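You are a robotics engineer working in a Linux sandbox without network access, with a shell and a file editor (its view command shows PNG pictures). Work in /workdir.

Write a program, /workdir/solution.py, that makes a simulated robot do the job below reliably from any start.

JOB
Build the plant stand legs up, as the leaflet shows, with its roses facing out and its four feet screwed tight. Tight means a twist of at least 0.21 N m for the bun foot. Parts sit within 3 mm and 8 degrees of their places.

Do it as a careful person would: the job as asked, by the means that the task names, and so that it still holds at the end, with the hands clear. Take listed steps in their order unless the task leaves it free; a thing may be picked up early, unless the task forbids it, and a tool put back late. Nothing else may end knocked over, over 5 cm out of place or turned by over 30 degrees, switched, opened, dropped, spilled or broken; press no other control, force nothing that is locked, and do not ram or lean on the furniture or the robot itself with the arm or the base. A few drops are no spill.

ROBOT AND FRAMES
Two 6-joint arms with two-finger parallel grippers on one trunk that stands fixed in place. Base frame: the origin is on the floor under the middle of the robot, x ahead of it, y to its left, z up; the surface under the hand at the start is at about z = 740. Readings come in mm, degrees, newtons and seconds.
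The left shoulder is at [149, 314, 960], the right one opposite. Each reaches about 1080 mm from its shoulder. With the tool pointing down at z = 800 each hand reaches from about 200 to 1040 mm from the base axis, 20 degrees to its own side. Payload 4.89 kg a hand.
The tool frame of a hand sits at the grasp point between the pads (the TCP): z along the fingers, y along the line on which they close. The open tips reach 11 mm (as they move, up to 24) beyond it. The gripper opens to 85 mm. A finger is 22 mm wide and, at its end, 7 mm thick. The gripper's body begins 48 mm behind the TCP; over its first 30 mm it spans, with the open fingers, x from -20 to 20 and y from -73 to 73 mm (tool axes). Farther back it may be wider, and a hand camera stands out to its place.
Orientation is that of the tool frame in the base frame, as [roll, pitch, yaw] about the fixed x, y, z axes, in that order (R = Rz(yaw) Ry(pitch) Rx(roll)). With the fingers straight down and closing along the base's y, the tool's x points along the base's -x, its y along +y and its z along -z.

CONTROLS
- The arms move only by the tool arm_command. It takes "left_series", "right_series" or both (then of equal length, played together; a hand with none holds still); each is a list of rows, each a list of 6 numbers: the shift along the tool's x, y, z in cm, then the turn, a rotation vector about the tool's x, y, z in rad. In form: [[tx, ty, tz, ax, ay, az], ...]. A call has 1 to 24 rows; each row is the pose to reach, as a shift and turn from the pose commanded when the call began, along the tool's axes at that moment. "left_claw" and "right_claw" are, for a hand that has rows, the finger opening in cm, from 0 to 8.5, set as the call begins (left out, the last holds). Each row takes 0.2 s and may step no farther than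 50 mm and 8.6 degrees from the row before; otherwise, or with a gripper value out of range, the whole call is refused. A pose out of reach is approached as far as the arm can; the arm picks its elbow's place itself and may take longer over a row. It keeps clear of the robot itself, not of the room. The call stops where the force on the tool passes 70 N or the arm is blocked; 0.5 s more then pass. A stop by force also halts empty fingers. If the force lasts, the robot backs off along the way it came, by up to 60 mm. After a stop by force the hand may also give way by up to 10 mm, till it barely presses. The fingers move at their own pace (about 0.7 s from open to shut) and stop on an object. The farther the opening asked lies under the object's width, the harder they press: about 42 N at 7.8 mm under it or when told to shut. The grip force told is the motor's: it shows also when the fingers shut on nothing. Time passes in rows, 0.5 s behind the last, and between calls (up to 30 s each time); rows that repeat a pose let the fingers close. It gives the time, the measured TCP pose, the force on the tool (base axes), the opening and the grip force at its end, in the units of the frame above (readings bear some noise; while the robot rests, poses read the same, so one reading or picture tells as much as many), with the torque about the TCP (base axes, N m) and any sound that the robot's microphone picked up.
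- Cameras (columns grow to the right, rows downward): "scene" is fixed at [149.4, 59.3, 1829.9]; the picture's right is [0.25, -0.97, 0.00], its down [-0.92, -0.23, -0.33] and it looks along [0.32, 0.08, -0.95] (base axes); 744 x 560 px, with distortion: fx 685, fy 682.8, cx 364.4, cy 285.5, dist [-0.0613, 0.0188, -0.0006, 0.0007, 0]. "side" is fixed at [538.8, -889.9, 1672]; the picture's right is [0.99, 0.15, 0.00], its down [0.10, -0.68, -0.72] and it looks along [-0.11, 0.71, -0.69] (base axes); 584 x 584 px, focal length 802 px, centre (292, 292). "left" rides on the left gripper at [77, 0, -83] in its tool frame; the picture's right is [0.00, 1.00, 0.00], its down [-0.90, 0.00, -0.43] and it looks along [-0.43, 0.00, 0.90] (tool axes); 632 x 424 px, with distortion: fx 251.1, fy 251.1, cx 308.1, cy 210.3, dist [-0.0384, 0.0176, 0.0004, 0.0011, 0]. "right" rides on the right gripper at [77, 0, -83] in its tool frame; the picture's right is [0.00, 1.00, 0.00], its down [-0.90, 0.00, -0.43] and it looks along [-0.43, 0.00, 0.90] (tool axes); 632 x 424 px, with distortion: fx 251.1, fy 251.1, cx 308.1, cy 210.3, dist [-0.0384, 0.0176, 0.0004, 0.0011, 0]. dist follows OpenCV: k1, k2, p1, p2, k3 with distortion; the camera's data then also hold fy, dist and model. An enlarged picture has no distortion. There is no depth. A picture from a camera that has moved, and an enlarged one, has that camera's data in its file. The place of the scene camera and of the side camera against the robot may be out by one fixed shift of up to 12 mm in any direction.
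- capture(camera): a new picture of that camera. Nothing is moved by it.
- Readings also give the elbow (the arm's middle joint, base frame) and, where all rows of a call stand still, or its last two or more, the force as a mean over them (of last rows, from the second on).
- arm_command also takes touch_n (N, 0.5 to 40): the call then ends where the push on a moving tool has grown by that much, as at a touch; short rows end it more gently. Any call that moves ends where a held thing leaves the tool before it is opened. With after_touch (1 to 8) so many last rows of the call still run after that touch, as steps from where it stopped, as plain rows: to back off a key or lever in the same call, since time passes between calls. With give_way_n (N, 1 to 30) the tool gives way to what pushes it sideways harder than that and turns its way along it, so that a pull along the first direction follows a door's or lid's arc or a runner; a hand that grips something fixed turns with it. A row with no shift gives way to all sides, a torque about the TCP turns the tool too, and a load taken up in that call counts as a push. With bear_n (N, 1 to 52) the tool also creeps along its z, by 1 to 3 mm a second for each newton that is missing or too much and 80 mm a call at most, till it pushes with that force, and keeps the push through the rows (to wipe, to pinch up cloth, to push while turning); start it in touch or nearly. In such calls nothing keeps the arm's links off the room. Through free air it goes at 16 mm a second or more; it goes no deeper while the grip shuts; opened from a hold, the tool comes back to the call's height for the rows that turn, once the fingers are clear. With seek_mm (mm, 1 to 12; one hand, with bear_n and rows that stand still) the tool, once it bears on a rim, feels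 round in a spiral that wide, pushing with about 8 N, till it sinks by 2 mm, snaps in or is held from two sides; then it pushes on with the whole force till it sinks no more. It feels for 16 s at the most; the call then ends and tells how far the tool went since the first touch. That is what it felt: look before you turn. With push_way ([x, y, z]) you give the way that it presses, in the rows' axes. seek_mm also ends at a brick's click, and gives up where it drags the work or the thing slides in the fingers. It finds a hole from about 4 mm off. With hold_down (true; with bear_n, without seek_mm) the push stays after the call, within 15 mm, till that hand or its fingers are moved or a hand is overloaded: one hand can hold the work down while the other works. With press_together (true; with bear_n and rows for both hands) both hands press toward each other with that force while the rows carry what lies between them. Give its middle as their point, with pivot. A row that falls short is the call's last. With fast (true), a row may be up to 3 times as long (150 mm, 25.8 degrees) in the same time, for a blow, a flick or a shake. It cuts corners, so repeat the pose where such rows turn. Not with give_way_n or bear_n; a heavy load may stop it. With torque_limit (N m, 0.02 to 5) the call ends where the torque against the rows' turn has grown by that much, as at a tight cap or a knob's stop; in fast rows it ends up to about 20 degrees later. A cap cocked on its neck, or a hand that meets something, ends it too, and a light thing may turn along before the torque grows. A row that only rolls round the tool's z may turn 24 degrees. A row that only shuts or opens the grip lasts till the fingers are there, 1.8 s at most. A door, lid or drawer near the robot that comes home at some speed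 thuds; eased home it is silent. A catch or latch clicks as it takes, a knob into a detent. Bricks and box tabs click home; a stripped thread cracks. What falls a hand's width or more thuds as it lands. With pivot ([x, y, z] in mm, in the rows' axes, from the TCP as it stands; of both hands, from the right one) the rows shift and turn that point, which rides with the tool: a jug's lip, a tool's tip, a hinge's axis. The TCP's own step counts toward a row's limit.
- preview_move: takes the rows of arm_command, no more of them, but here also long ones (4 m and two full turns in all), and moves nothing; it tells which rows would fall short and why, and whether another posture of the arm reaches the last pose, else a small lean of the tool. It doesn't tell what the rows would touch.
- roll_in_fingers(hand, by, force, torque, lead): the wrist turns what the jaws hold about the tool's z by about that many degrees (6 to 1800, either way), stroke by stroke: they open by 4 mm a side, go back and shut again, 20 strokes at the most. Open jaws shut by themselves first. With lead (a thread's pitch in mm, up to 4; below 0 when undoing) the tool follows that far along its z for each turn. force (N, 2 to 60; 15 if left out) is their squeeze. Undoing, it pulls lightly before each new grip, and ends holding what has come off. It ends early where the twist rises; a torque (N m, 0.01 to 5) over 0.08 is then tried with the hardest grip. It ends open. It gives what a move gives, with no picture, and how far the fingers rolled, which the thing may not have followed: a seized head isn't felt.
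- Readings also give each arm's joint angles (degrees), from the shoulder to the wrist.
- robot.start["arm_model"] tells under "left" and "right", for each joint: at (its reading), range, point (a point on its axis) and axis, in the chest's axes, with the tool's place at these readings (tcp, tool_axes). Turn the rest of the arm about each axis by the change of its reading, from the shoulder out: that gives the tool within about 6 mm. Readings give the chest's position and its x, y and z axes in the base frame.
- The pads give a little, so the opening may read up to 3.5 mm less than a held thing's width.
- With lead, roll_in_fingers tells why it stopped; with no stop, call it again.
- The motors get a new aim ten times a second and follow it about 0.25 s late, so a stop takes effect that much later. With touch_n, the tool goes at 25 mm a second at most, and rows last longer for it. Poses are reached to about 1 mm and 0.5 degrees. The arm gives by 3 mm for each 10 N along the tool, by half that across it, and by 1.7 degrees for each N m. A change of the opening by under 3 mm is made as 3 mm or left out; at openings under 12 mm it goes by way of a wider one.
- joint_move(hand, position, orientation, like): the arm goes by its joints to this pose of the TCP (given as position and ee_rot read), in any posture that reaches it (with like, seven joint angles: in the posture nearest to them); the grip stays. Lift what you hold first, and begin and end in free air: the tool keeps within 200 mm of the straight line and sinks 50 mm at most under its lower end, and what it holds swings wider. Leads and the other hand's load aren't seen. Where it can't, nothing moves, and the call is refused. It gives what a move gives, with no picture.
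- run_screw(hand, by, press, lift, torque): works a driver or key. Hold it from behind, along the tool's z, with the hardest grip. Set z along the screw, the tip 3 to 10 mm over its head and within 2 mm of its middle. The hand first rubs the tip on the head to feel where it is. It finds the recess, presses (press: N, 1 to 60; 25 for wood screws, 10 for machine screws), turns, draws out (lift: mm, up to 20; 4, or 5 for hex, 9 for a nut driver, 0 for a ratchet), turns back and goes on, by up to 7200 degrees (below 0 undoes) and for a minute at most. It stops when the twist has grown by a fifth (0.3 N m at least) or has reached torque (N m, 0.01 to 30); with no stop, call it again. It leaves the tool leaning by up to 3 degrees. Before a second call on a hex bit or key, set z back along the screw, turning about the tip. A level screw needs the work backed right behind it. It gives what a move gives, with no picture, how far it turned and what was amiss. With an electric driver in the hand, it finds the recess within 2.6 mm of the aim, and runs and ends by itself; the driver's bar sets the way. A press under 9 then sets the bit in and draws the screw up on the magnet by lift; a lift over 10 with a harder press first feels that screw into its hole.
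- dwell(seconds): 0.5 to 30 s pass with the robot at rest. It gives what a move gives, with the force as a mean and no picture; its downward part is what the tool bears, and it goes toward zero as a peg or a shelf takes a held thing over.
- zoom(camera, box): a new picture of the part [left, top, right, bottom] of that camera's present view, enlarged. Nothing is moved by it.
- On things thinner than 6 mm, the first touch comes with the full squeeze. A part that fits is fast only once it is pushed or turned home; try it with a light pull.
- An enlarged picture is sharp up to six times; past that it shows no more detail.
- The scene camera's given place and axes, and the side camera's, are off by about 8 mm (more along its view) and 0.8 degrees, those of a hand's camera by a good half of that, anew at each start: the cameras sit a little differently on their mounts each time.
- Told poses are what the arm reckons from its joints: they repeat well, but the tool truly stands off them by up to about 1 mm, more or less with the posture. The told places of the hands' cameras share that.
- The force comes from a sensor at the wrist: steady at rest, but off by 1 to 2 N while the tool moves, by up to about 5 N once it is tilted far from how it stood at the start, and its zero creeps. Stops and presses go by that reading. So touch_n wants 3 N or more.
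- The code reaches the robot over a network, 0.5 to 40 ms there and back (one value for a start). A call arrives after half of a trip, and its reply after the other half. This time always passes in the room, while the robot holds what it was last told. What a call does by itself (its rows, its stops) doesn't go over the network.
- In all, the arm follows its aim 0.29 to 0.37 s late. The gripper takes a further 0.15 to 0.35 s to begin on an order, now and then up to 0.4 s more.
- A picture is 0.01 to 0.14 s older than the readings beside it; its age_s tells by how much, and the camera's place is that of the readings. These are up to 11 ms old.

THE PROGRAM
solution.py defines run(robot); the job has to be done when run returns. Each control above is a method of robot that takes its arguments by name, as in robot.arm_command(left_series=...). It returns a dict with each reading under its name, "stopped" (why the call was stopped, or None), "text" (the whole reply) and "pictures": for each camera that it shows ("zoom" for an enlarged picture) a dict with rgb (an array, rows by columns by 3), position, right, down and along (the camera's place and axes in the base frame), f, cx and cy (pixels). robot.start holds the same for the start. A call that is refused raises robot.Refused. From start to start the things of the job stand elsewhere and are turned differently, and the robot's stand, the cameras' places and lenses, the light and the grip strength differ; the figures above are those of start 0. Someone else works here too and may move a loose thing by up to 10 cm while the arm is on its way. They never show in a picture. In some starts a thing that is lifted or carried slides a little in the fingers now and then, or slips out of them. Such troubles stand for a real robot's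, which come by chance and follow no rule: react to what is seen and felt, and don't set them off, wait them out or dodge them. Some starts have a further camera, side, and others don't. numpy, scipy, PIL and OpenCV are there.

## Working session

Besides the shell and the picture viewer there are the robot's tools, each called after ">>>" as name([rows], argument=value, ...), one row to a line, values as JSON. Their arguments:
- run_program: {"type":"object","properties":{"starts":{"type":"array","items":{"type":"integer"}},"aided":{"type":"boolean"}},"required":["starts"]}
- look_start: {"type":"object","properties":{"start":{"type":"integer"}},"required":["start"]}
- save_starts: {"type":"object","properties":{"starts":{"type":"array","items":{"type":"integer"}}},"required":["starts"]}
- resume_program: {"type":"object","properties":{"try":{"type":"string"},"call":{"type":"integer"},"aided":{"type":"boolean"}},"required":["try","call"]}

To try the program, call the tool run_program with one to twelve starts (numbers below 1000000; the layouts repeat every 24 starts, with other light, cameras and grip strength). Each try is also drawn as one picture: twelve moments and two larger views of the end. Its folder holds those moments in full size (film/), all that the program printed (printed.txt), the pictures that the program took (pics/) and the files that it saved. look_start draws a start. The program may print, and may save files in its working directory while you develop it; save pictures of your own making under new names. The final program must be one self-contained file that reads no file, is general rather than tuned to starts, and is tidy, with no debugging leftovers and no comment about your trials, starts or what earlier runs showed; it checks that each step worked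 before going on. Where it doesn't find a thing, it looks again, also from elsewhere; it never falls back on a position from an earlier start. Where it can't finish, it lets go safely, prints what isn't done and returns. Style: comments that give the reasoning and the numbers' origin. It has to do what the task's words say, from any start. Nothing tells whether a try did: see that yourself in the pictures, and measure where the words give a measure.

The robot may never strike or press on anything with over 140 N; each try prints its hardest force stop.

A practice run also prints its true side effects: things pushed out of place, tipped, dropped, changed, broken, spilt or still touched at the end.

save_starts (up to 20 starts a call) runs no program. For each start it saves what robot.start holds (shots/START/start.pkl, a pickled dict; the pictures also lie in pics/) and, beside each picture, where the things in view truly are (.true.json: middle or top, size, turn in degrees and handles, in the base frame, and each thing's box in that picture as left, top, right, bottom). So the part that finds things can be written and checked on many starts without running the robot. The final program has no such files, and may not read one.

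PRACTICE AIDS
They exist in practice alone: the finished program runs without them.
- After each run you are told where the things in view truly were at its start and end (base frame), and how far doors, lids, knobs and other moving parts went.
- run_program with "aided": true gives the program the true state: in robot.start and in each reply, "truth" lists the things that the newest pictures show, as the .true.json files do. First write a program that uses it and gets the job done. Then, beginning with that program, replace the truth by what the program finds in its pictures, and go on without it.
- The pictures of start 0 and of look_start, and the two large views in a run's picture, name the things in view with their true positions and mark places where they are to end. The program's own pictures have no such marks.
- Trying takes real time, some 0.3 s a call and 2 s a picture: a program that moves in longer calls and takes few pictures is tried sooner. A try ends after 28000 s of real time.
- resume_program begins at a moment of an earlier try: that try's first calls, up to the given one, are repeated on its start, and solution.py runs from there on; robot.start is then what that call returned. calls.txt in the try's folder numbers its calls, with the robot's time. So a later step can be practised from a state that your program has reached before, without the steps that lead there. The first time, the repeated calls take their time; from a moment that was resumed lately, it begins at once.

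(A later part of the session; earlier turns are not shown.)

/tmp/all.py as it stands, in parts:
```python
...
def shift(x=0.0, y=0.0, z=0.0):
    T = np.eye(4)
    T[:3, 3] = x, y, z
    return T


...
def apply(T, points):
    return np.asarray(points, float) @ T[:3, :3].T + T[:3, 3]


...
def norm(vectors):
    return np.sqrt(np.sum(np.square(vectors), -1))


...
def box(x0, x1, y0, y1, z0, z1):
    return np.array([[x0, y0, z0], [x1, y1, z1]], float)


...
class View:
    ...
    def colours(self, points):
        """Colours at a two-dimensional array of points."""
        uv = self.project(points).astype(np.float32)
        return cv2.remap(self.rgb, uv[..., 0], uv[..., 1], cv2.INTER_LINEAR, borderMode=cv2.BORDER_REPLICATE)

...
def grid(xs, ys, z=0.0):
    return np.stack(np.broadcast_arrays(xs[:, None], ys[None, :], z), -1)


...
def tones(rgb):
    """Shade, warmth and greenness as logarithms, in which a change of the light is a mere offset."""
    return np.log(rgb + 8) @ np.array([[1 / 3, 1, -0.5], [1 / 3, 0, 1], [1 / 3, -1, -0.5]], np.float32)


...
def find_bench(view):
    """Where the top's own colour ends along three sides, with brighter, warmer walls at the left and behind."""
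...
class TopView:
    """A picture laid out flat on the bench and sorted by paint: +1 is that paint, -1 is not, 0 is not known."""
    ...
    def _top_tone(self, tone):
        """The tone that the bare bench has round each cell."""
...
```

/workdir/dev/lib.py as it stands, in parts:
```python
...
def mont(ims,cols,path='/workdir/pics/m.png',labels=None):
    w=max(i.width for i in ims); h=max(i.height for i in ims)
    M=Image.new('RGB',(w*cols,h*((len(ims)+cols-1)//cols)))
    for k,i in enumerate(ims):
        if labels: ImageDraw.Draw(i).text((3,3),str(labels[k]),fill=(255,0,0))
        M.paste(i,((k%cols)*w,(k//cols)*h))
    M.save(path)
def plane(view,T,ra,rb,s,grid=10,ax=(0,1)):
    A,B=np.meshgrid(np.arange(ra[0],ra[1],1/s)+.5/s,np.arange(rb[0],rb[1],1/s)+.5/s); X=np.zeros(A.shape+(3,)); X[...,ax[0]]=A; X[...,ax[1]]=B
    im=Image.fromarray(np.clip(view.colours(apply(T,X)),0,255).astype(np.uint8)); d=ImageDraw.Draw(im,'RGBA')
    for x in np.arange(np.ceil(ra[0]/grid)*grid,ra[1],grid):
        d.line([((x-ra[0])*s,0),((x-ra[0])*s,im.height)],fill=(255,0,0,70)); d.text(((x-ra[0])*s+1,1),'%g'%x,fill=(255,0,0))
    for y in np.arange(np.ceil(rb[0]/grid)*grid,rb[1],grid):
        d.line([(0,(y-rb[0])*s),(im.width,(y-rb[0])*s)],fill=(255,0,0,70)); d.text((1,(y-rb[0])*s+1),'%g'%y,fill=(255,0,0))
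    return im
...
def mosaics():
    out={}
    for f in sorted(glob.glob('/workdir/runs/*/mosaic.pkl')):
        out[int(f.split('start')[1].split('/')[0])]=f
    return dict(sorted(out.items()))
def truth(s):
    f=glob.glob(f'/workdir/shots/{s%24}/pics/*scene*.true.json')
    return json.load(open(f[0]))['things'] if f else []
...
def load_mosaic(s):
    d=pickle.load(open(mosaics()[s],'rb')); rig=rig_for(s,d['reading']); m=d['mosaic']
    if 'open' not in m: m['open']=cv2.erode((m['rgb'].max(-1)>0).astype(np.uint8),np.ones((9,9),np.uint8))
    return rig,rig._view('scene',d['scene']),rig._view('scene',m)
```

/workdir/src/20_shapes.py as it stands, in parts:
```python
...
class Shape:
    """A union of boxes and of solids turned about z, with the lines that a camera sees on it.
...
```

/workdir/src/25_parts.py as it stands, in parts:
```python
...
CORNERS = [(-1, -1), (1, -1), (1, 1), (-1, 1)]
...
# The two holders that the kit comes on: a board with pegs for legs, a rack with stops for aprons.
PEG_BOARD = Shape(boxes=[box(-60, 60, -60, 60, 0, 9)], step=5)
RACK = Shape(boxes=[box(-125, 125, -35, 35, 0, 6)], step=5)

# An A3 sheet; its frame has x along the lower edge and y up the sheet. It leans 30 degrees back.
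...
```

```bash
cd /workdir && cat dev/lib.py dev/probe_mosaic.py dev/build.py /tmp/t7.py
```

```text
import glob,os,sys,pickle,time,json
def source(upto='99'):
    return ''.join(open(f).read() for f in sorted(glob.glob('/workdir/src/*.py')) if os.path.basename(f)[:2]<=upto)
exec(compile(source(),'all','exec'))
open('/tmp/all.py','w').write(source())
from PIL import Image, ImageDraw
def overlay(view,items,scale=1,others=()):
    im=Image.fromarray(np.clip(view.rgb,0,255).astype(np.uint8)); im=im.resize((int(im.width*scale),int(im.height*scale)),Image.BICUBIC); d=ImageDraw.Draw(im)
    for shape,T in items:
        e=Edges(view,shape,T,1.2,others); off,cl=e.nearest(0.4)
        ok=(np.abs(off)<np.maximum(.55,.8*e.pixel))&(cl>0)
        for (u,v),o in zip((view.project(e.points)+.5)*scale,ok): d.ellipse([u-1,v-1,u+.5,v+.5],fill=(0,200,0) if o else (255,0,0))
    return im
def mont(ims,cols,path='/workdir/pics/m.png',labels=None):
    w=max(i.width for i in ims); h=max(i.height for i in ims)
    M=Image.new('RGB',(w*cols,h*((len(ims)+cols-1)//cols)))
    for k,i in enumerate(ims):
        if labels: ImageDraw.Draw(i).text((3,3),str(labels[k]),fill=(255,0,0))
        M.paste(i,((k%cols)*w,(k//cols)*h))
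    M.save(path)
def plane(view,T,ra,rb,s,grid=10,ax=(0,1)):
    A,B=np.meshgrid(np.arange(ra[0],ra[1],1/s)+.5/s,np.arange(rb[0],rb[1],1/s)+.5/s); X=np.zeros(A.shape+(3,)); X[...,ax[0]]=A; X[...,ax[1]]=B
    im=Image.fromarray(np.clip(view.colours(apply(T,X)),0,255).astype(np.uint8)); d=ImageDraw.Draw(im,'RGBA')
    for x in np.arange(np.ceil(ra[0]/grid)*grid,ra[1],grid):
        d.line([((x-ra[0])*s,0),((x-ra[0])*s,im.height)],fill=(255,0,0,70)); d.text(((x-ra[0])*s+1,1),'%g'%x,fill=(255,0,0))
    for y in np.arange(np.ceil(rb[0]/grid)*grid,rb[1],grid):
        d.line([(0,(y-rb[0])*s),(im.width,(y-rb[0])*s)],fill=(255,0,0,70)); d.text((1,(y-rb[0])*s+1),'%g'%y,fill=(255,0,0))
    return im
np.set_printoptions(suppress=True,precision=2,linewidth=160)
from scipy.spatial import cKDTree
def dimfit(groups,make,P,free,poses,mounts,cams=(),spreadseq=(1.0,.7,.5,.4,.3,.3,.3),zfree=.3,others=(),tilt=1e-6):
    """groups: list of (views sharing one slack, [pose index...]); make(**P)->Shape"""
    P=dict(P); nv=len(groups); cams=list(cams)
    iD=0; iC=len(free); iV=iC+6*len(cams); iT=iV+6*nv; N=iT+6*len(poses)
    doubt=np.r_[[2.]*len(free),np.tile(spreads([5]*3,[1]*3),len(cams)),np.tile(spreads([.2]*3,[.03]*3),nv),np.tile(spreads([20,20,zfree],[tilt,tilt,20]),len(poses))]
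    total=np.zeros(N)
    for sp in spreadseq:
        S=make(**P); Sd=[make(**{**P,k:P[k]+.01}) for k in free]
        H=np.diag(doubt**-2); g=-total/doubt**2; res=[]
        for gi,(vs,idx) in enumerate(groups):
            for v in vs:
                for j in idx:
                    T=poses[j]; e=Edges(v,S,T,2.5*sp,others)
                    if not len(e.points): continue
                    o,w=e.equations(sp); J=np.zeros((len(o),N)); eye=apply(inverse(T),v.eye)
                    for k,s in enumerate(Sd):
                        q=apply(T,s.lines(eye)[0]); d,i=cKDTree(q).query(e.points); J[:,k]=np.where(d<.05,np.sum((q[i]-e.points)*e.across,1)/.01,0)
                    J[:,iV+6*gi:iV+6*gi+6]=-e.slopes(v.pose)
                    if v.camera in cams: k=iC+6*cams.index(v.camera); J[:,k:k+6]=-e.slopes(v.pose)
                    J[:,iT+6*j:iT+6*j+6]=e.slopes(shift(*T[:3,3]))
                    H+=J.T@(J*w[:,None]); g+=J.T@(o*w); res+=list(o[w>1])
        st=np.linalg.solve(H,g); total+=st
        for k,n in enumerate(free): P[n]+=st[k]
        for k,c in enumerate(cams): mounts[c]=mounts[c]@from_twist(st[iC+6*k:iC+6*k+6])
        for gi,(vs,idx) in enumerate(groups):
            for v in vs: v.slack=v.slack@from_twist(st[iV+6*gi:iV+6*gi+6])
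        for j in range(len(poses)):
            F=shift(*poses[j][:3,3]); poses[j]=F@from_twist(st[iT+6*j:iT+6*j+6])@inverse(F)@poses[j]
    sd=np.sqrt(np.diag(np.linalg.inv(H)))
    print({k:'%.2f+-%.2f'%(P[k],sd[i]) for i,k in enumerate(free)},'rms %.3f'%np.std(res),len(res))
    return P
def mosaics():
    out={}
    for f in sorted(glob.glob('/workdir/runs/*/mosaic.pkl')):
        out[int(f.split('start')[1].split('/')[0])]=f
    return dict(sorted(out.items()))
def truth(s):
    f=glob.glob(f'/workdir/shots/{s%24}/pics/*scene*.true.json')
    return json.load(open(f[0]))['things'] if f else []
class Fake:
    def __init__(s,st): s.start=st
def rig_for(s,reading=None):
    rig=Rig(Fake(pickle.load(open(f'/workdir/shots/{s%24}/start.pkl','rb'))))
    if reading: rig.reading.update(reading)
    return rig
def load_mosaic(s):
    d=pickle.load(open(mosaics()[s],'rb')); rig=rig_for(s,d['reading']); m=d['mosaic']
    if 'open' not in m: m['open']=cv2.erode((m['rgb'].max(-1)>0).astype(np.uint8),np.ones((9,9),np.uint8))
    return rig,rig._view('scene',d['scene']),rig._view('scene',m)
import pickle,time
def run(robot):
    rig=Rig(robot); t=time.time()
    bench=find_bench(rig.lenses['scene'])
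    solids=[(BENCH,bench,10),(WALLS,bench,20),(UNKNOWN,bench,15),(TRUNK,np.eye(4),15)]
    for h in ('right','left'):
        o=HANDS[h=='left']; room=Room(rig.arms[h],solids,rig.balls(o)); skin=hand_skin(85)
        for k,(T,q) in enumerate(rest_poses(rig.arms[h],rig.arms[o],bench,rig.lenses['scene'].eye)):
            if room.gaps(q[None],skin).min()>=15:
                way=room.route(rig.joints(h),q,skin,False)
                if way: break
        try: rig.follow(h,way,T)
        except Trouble as e: print('TROUBLE',e,rig.reading['text'])
        print(h,T[:3,3].round(),np.round(apart(T,rig.pose(h)),1),(rig.joints(h)-q).round(1),round(time.time()-t,1))
    p=robot.capture(camera='scene')['pictures']['scene']
    bench=find_bench(View('scene',p,rig.mounts))
    keep={}
    orig=View.__init__
    def init(s,c,pic,*a,**k): keep['p']=pic; orig(s,c,pic,*a,**k)
    View.__init__=init
    v=rig.mosaic(np.vstack([kit_area(bench),kit_area(bench,z=100)]))
    pickle.dump(dict(scene=p,mosaic=keep['p'],bench=bench,reading={k:v for k,v in rig.reading.items() if k!='pictures'}),open('mosaic.pkl','wb'))
    print(v.rgb.shape,round(time.time()-t,1))

    View.__init__=orig
    rig.mounts['side']=np.eye(4); rig.lenses['side']=View('side',robot.start['pictures']['side'],rig.mounts)
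    Z={}
    for t in robot.start['truth']:
        if (t['name']=='turned leg' and t['tilt']>45) or t['name']=='bun foot':
            r=55 if 'leg' in t['name'] else 20
            for c in('scene','side'):
                View.__init__=init
                rig.look(c,np.array(t['centre'])+np.array(list(itertools.product((-r,r),(-r,r),(0,))))); Z[t['name'],c]=(keep['p'],t)
    pickle.dump(Z,open('zooms.pkl','wb'))
import sys,glob,os
files=sorted(glob.glob('/workdir/src/*.py'))
s=''.join(open(f).read() for f in files)
for t in sys.argv[1:]: s+='\n\n'+open(t).read()
open('/workdir/solution.py','w').write(s); compile(s,'solution.py','exec'); print(len(s.splitlines()),'lines')
import sys; sys.path.insert(0,'/workdir/dev')
from lib import *
ims=[]; S=[int(a) for a in sys.argv[1:]] or list(mosaics())
for s in S:
    rig,v,m=load_mosaic(s); b=find_bench(v); t=time.time()
    top=TopView(m,b); known=[find_leaflet(top)]; top.blank(known[0]); W={k:k.count for k in (TOP,PEGS,RACKS)+PARTS}
    find_things(top,[TOP],known,W); find_things(top,[PEGS,RACKS],known,W); t1=time.time()
    find_things(top,PARTS,known,W)
    print(s,'%.1f %.1f'%(t1-t,time.time()-t1),{k.name[-5:]:[round(x.support,2) for x in known if x.kind is k] for k in (SHEET,TOP,PEGS,RACKS)+PARTS})
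    im=overlay(m,[(x.shape,x.pose) for x in known]); ims.append(im.resize((im.width*2//(2 if len(S)==1 else 4),im.height*2//(2 if len(S)==1 else 4)),Image.LANCZOS))
mont(ims[:4],2 if len(S)>1 else 1,labels=S)
```

```bash
cd /workdir && python3 /tmp/t7.py 0
```

```text
0 0.8 2.0 {'aflet': [0.72], 'top': [0.47], 'board': [], 'rack': [], 'block': [0.91, 0.88, 1.0, 0.94], 'apron': [0.6, 0.7, 0.65, 0.83], 'leg': [0.73, 0.72, 0.7, 0.71], ' rail': [0.59, 0.86], ' foot': [0.96, 0.99, 0.94, 1.0]}
```

View /workdir/pics/m.png

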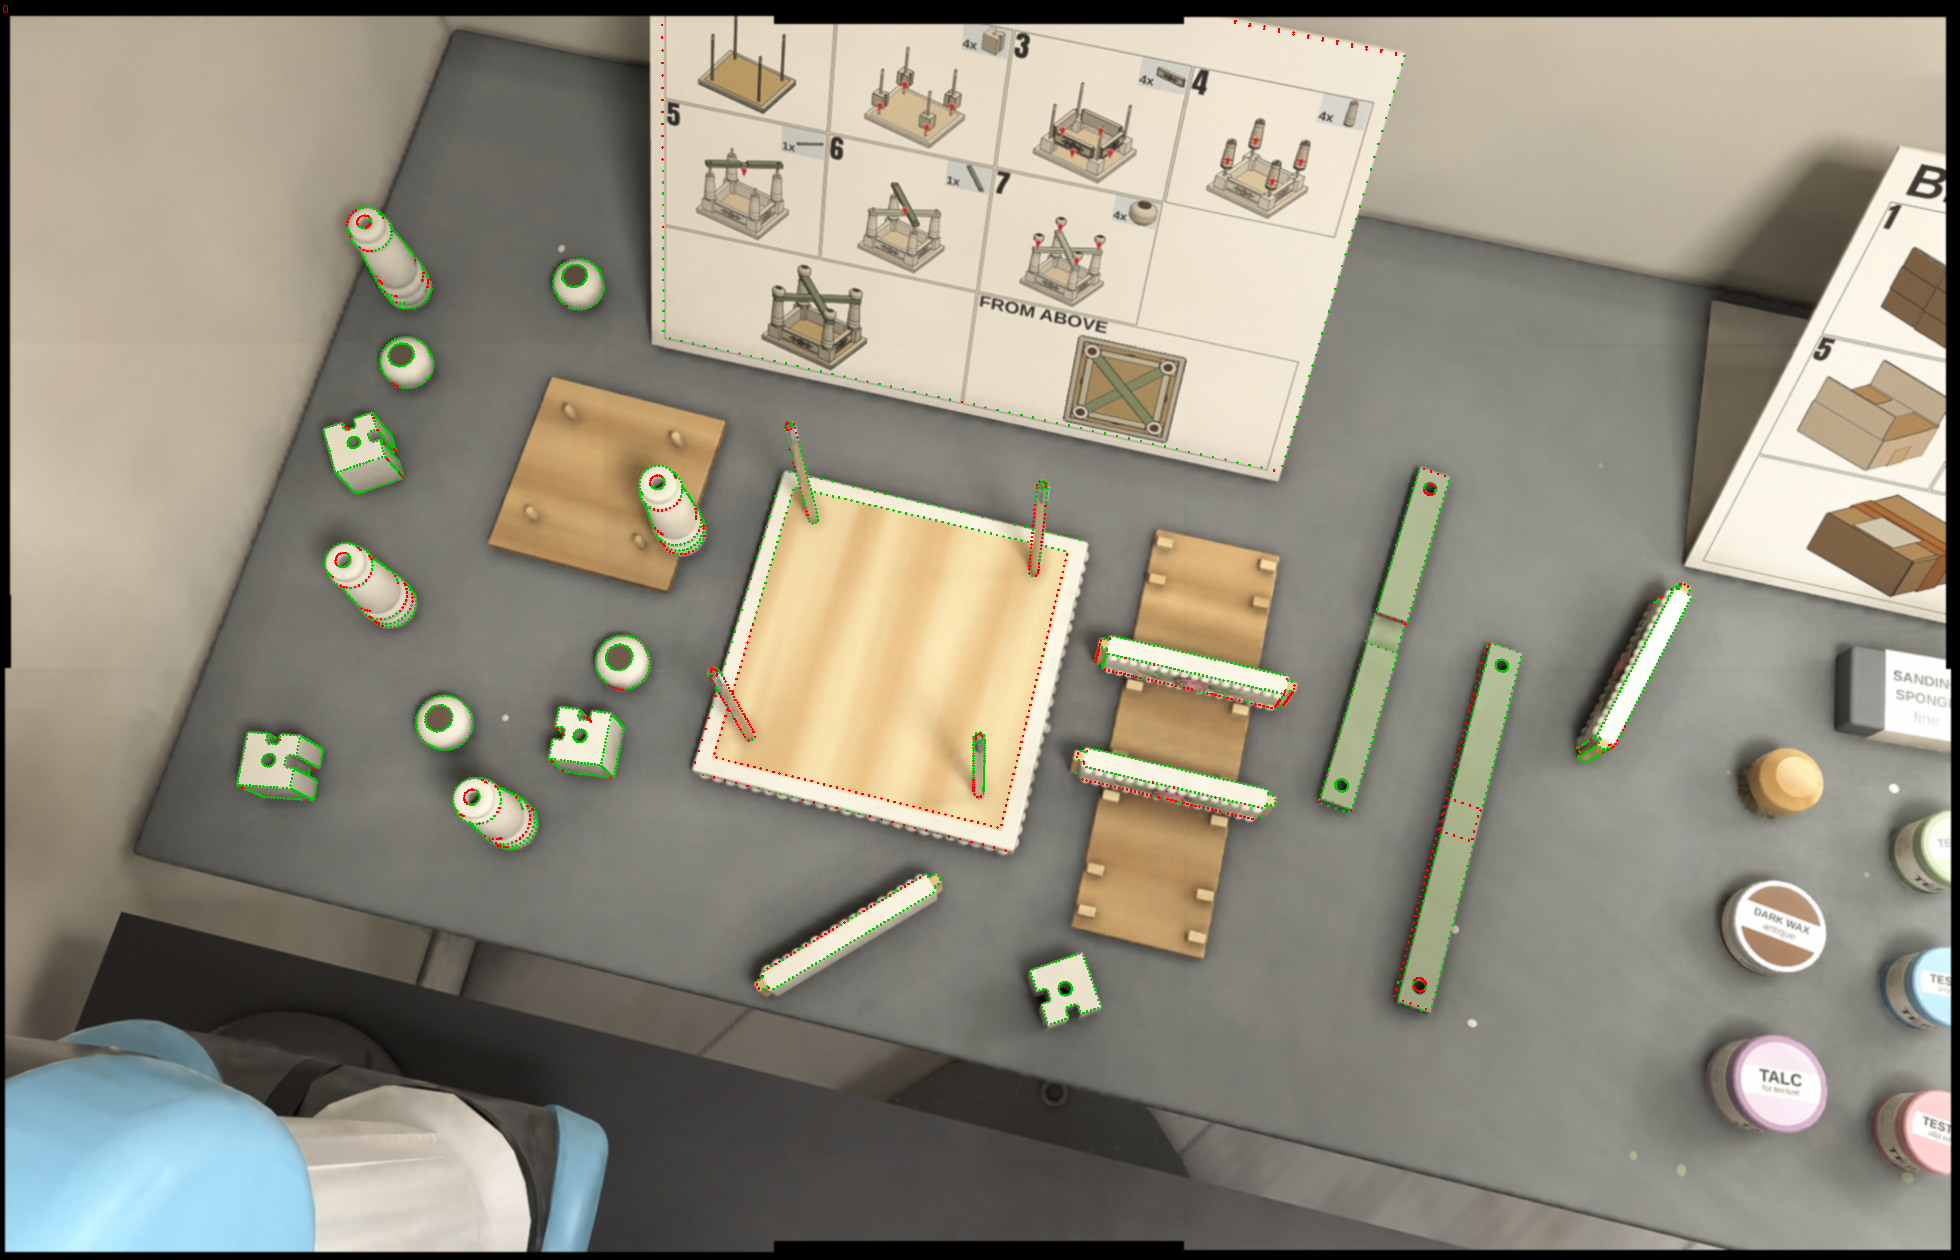

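```bash
cd /workdir && cat > /tmp/t8.py <<'E'
import sys; sys.path.insert(0,'/workdir/dev')
from lib import *
for t in truth(0): print({k:v for k,v in t.items() if k not in('box',)})
rig,v,m=load_mosaic(0); b=find_bench(v)
print(b)
ims=[plane(m,b@shift(z=9),(160,330),(-330,-120),4.5),plane(m,b@shift(z=6),(70,380),(-660,-500),3.5)]
mont(ims,2)
E
python3 /tmp/t8.py
```

```text
{'name': 'stand top', 'centre': [419.0, 171.0, 828.0], 'size': [200.0, 200.0, 175.0], 'yaw': 179.0, 'tilt': 0, 'foot_top_z': [740.0, 915.0]}
{'name': 'corner block', 'centre': [246.0, 26.0, 760.0], 'size': [32.0, 32.0, 40.0], 'yaw': 122.0, 'tilt': 0, 'foot_top_z': [740.0, 780.0]}
{'name': 'rose apron', 'centre': [249.0, 155.0, 760.0], 'size': [120.0, 16.0, 39.0], 'yaw': 134.0, 'tilt': 0, 'foot_top_z': [740.0, 779.0]}
{'name': 'turned leg', 'centre': [266.0, 370.0, 787.0], 'size': [30.0, 30.0, 95.0], 'yaw': -106.0, 'tilt': 0, 'foot_top_z': [740.0, 835.0]}
{'name': 'corner block', 'centre': [322.0, 337.0, 760.0], 'size': [32.0, 32.0, 40.0], 'yaw': 6.0, 'tilt': 0, 'foot_top_z': [740.0, 780.0]}
{'name': 'rose apron', 'centre': [375.0, -10.0, 766.0], 'size': [120.0, 16.0, 39.0], 'yaw': -90.0, 'tilt': 0, 'foot_top_z': [746.0, 785.0]}
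{'name': 'turned leg', 'centre': [465.0, 321.0, 796.0], 'size': [30.0, 30.0, 95.0], 'yaw': 174.0, 'tilt': 0, 'foot_top_z': [749.0, 844.0]}
{'name': 'corner block', 'centre': [468.0, 532.0, 760.0], 'size': [32.0, 32.0, 40.0], 'yaw': -56.0, 'tilt': 0, 'foot_top_z': [740.0, 780.0]}
{'name': 'rose apron', 'centre': [445.0, -10.0, 766.0], 'size': [120.0, 16.0, 39.0], 'yaw': -90.0, 'tilt': 0, 'foot_top_z': [746.0, 785.0]}
{'name': 'turned leg', 'centre': [380.0, 487.0, 787.0], 'size': [30.0, 30.0, 95.0], 'yaw': -72.0, 'tilt': 0, 'foot_top_z': [740.0, 835.0]}
{'name': 'corner block', 'centre': [265.0, 511.0, 760.0], 'size': [32.0, 32.0, 40.0], 'yaw': -80.0, 'tilt': 0, 'foot_top_z': [740.0, 780.0]}
{'name': 'rose apron', 'centre': [511.0, -271.0, 760.0], 'size': [120.0, 16.0, 39.0], 'yaw': 161.0, 'tilt': 0, 'foot_top_z': [740.0, 779.0]}
{'name': 'turned leg', 'centre': [592.0, 550.0, 787.0], 'size': [30.0, 30.0, 95.0], 'yaw': -171.0, 'tilt': 0, 'foot_top_z': [740.0, 835.0]}
{'name': 'cross rail', 'centre': [504.0, -123.0, 746.0], 'size': [228.0, 20.0, 12.0], 'yaw': 173.0, 'tilt': 0, 'foot_top_z': [740.0, 752.0]}
{'name': 'cross rail', 'centre': [398.0, -185.0, 746.0], 'size': [228.0, 20.0, 12.0], 'yaw': -6.0, 'tilt': 180, 'foot_top_z': [740.0, 752.0]}
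{'name': 'bun foot', 'centre': [314.0, 427.0, 753.0], 'size': [32.0, 32.0, 27.0], 'yaw': -82.0, 'tilt': 0, 'foot_top_z': [740.0, 767.0]}
[[  1.    -0.02   0.   178.34]
 [  0.02   1.     0.   593.43]
 [  0.     0.     1.   740.  ]
 [  0.     0.     0.     1.  ]]
```

View /workdir/pics/m.png

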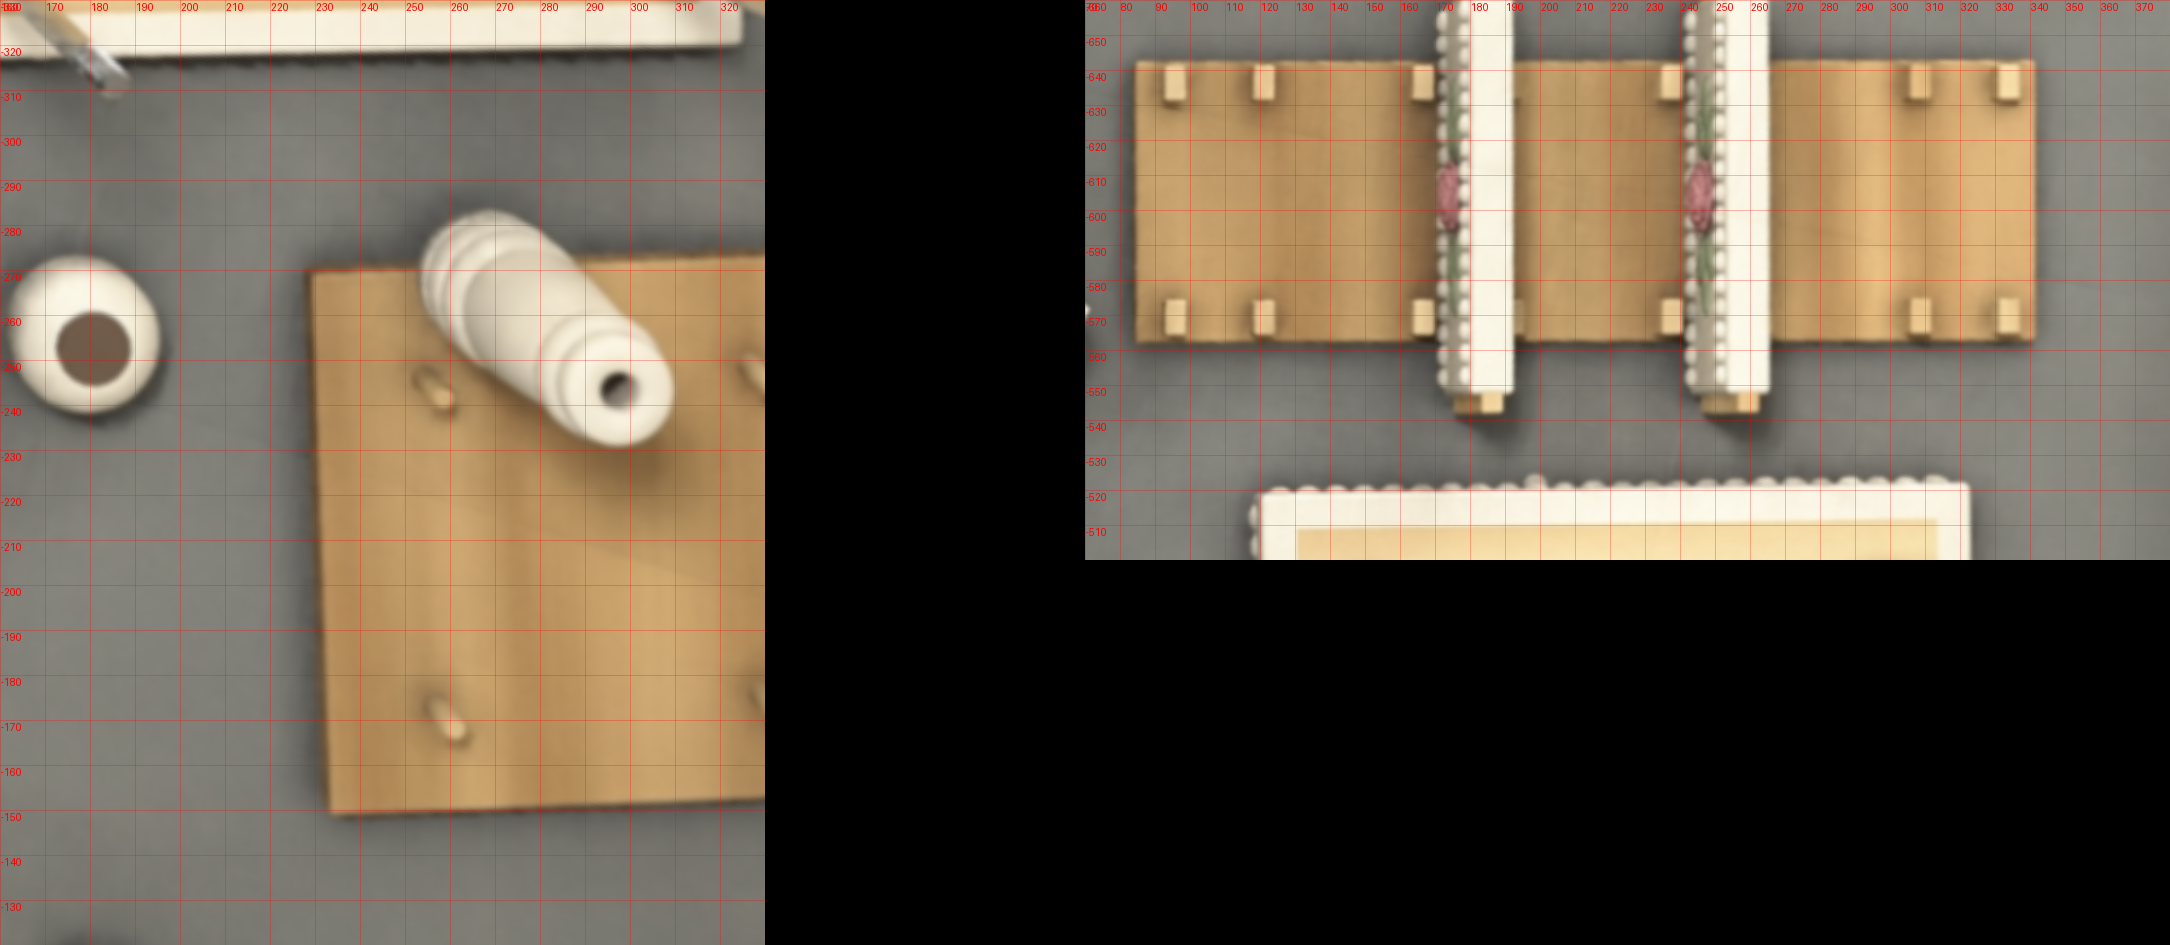

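```bash
cd /workdir && python3 - <<'E'
import re
p='src/25_parts.py'; s=open(p).read()
s=s.replace('''PEG_BOARD = Shape(boxes=[box(-60, 60, -60, 60, 0, 9)], step=5)
RACK = Shape(boxes=[box(-125, 125, -35, 35, 0, 6)], step=5)
''','''PEG_BOARD = Shape(boxes=[box(-60, 60, -60, 60, 0, 9)], step=5,
                  hidden=[box(-3, 3, -3, 3, 9, 31) + [36 * x, 36 * y, 0] for x, y in CORNERS])
RACK = Shape(boxes=[box(-127.5, 127.5, -40, 40, 0, 6)], step=5,
             hidden=[box(-3, 3, -5, 5, 6, 16) + [x + 13 * side, 34 * y, 0] for x in (-105, -35, 35, 105) for side, y in CORNERS])
''')
open(p,'w').write(s)
E
cat > /tmp/t8.py <<'E'
import sys; sys.path.insert(0,'/workdir/dev')
from lib import *
ims=[]
for s in (0,1,4,5,6,8,10,17):
    rig,v,m=load_mosaic(s); b=find_bench(v); top=TopView(m,b)
    pts=apply(b,grid(np.arange(-30,630,1.5),np.arange(-1000,30,1.5)))
    rgb=np.clip(m.colours(pts),0,255).astype(np.uint8)
    vis=np.dstack([top.paints['wood'],top.paints['green'],top.paints['white']])*127+127
    ims+= [Image.fromarray(rgb[::-1,::-1]).resize((480,308)),Image.fromarray(vis[::-1,::-1].astype(np.uint8)).resize((480,308))]
mont(ims,4)
E
python3 /tmp/t8.py
```

```text
(no output)
```

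View /workdir/pics/m.png

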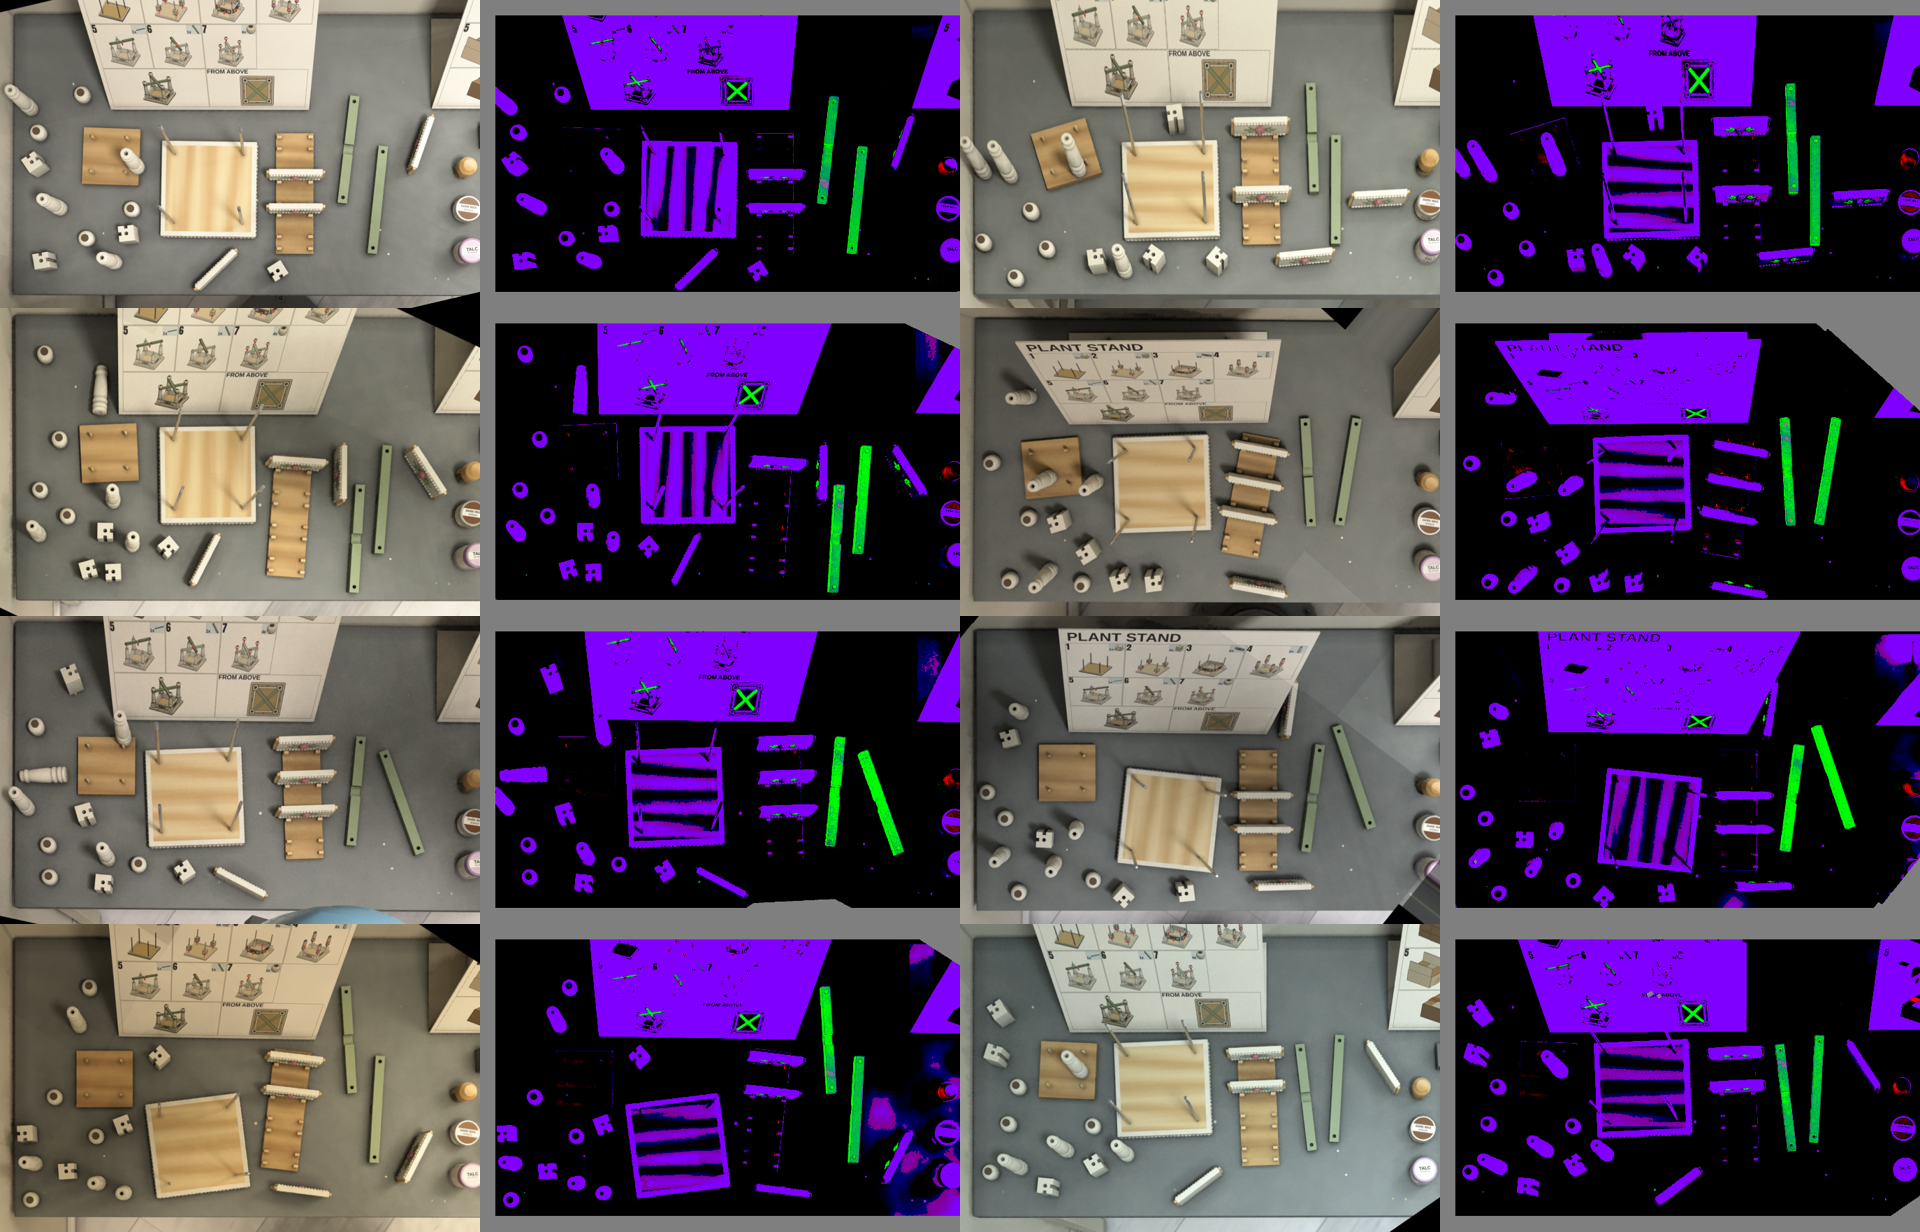

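```bash
cd /workdir && cat > /tmp/t8.py <<'E'
import sys; sys.path.insert(0,'/workdir/dev')
from lib import *
for s in mosaics():
    rig,v,m=load_mosaic(s); b=find_bench(v); top=TopView(m,b)
    cells=grid(np.arange(-30,630,1.5),np.arange(-1000,30,1.5)); tone=tones(m.colours(apply(b,cells))); loc=top._top_tone(tone); d=tone-loc
    def reg(u0,u1,v0,v1): return (cells[...,0]>u0)&(cells[...,0]<u1)&(cells[...,1]>v0)&(cells[...,1]<v1)
    w=reg(240,340,-240,-150)&(d[...,1]>.3); p=reg(180,260,-470,-370)
    print(s,'peg',np.percentile(d[w],[5,50,95],0).T.ravel(),'pine',np.percentile(d[p],[5,50,95],0).T.ravel(), 'bench shade',np.percentile(tone[top.seen&(norm(d[...,1:])<.05)&(cells[...,0]<380)][:,0],[5,30,50,95,99]))
E
python3 /tmp/t8.py
```

```text
0 peg [0.03 0.21 0.34 0.49 0.54 0.58 0.05 0.06 0.07] pine [0.54 0.62 0.7  0.25 0.34 0.44 0.05 0.05 0.06] bench shade [4.6  4.82 4.88 5.14 5.52]
1 peg [-0.32  0.16  0.3   0.46  0.55  0.62  0.04  0.06  0.07] pine [0.44 0.55 0.63 0.3  0.35 0.46 0.04 0.05 0.06] bench shade [4.64 4.82 4.9  5.11 5.53]
4 peg [0.05 0.32 0.46 0.49 0.52 0.59 0.05 0.06 0.07] pine [0.42 0.59 0.74 0.28 0.36 0.45 0.04 0.05 0.06] bench shade [4.47 4.72 4.8  5.07 5.47]
5 peg [-0.29  0.22  0.34  0.49  0.54  0.6   0.04  0.05  0.07] pine [0.37 0.53 0.68 0.33 0.4  0.48 0.04 0.05 0.06] bench shade [4.41 4.6  4.74 4.93 4.98]
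6 peg [0.11 0.33 0.47 0.49 0.53 0.6  0.05 0.06 0.08] pine [0.31 0.56 0.7  0.32 0.4  0.48 0.04 0.05 0.06] bench shade [4.43 4.62 4.72 4.99 5.03]
8 peg [0.14 0.29 0.44 0.52 0.55 0.59 0.04 0.05 0.06] pine [0.57 0.68 0.79 0.33 0.39 0.48 0.04 0.05 0.06] bench shade [4.21 4.51 4.67 4.94 5.01]
10 peg [0.17 0.34 0.44 0.52 0.56 0.61 0.04 0.05 0.07] pine [0.29 0.54 0.67 0.08 0.37 0.48 0.   0.06 0.07] bench shade [4.21 4.45 4.65 4.99 5.08]
17 peg [-0.    0.21  0.34  0.49  0.55  0.61  0.03  0.05  0.06] pine [0.32 0.5  0.62 0.12 0.39 0.49 0.   0.05 0.06] bench shade [4.53 4.73 4.86 5.12 5.15]
19 peg [-0.41  0.19  0.29  0.48  0.53  0.61  0.03  0.06  0.07] pine [0.4  0.68 0.78 0.3  0.35 0.45 0.04 0.05 0.06] bench shade [4.51 4.72 4.81 5.11 5.5 ]
21 peg [0.09 0.26 0.36 0.52 0.55 0.6  0.04 0.06 0.07] pine [0.35 0.54 0.66 0.3  0.39 0.48 0.04 0.06 0.07] bench shade [4.41 4.6  4.66 4.81 4.86]
23 peg [0.13 0.3  0.41 0.52 0.55 0.61 0.04 0.05 0.07] pine [0.47 0.58 0.67 0.35 0.4  0.49 0.05 0.06 0.06] bench shade [4.16 4.46 4.55 4.82 4.87]
```

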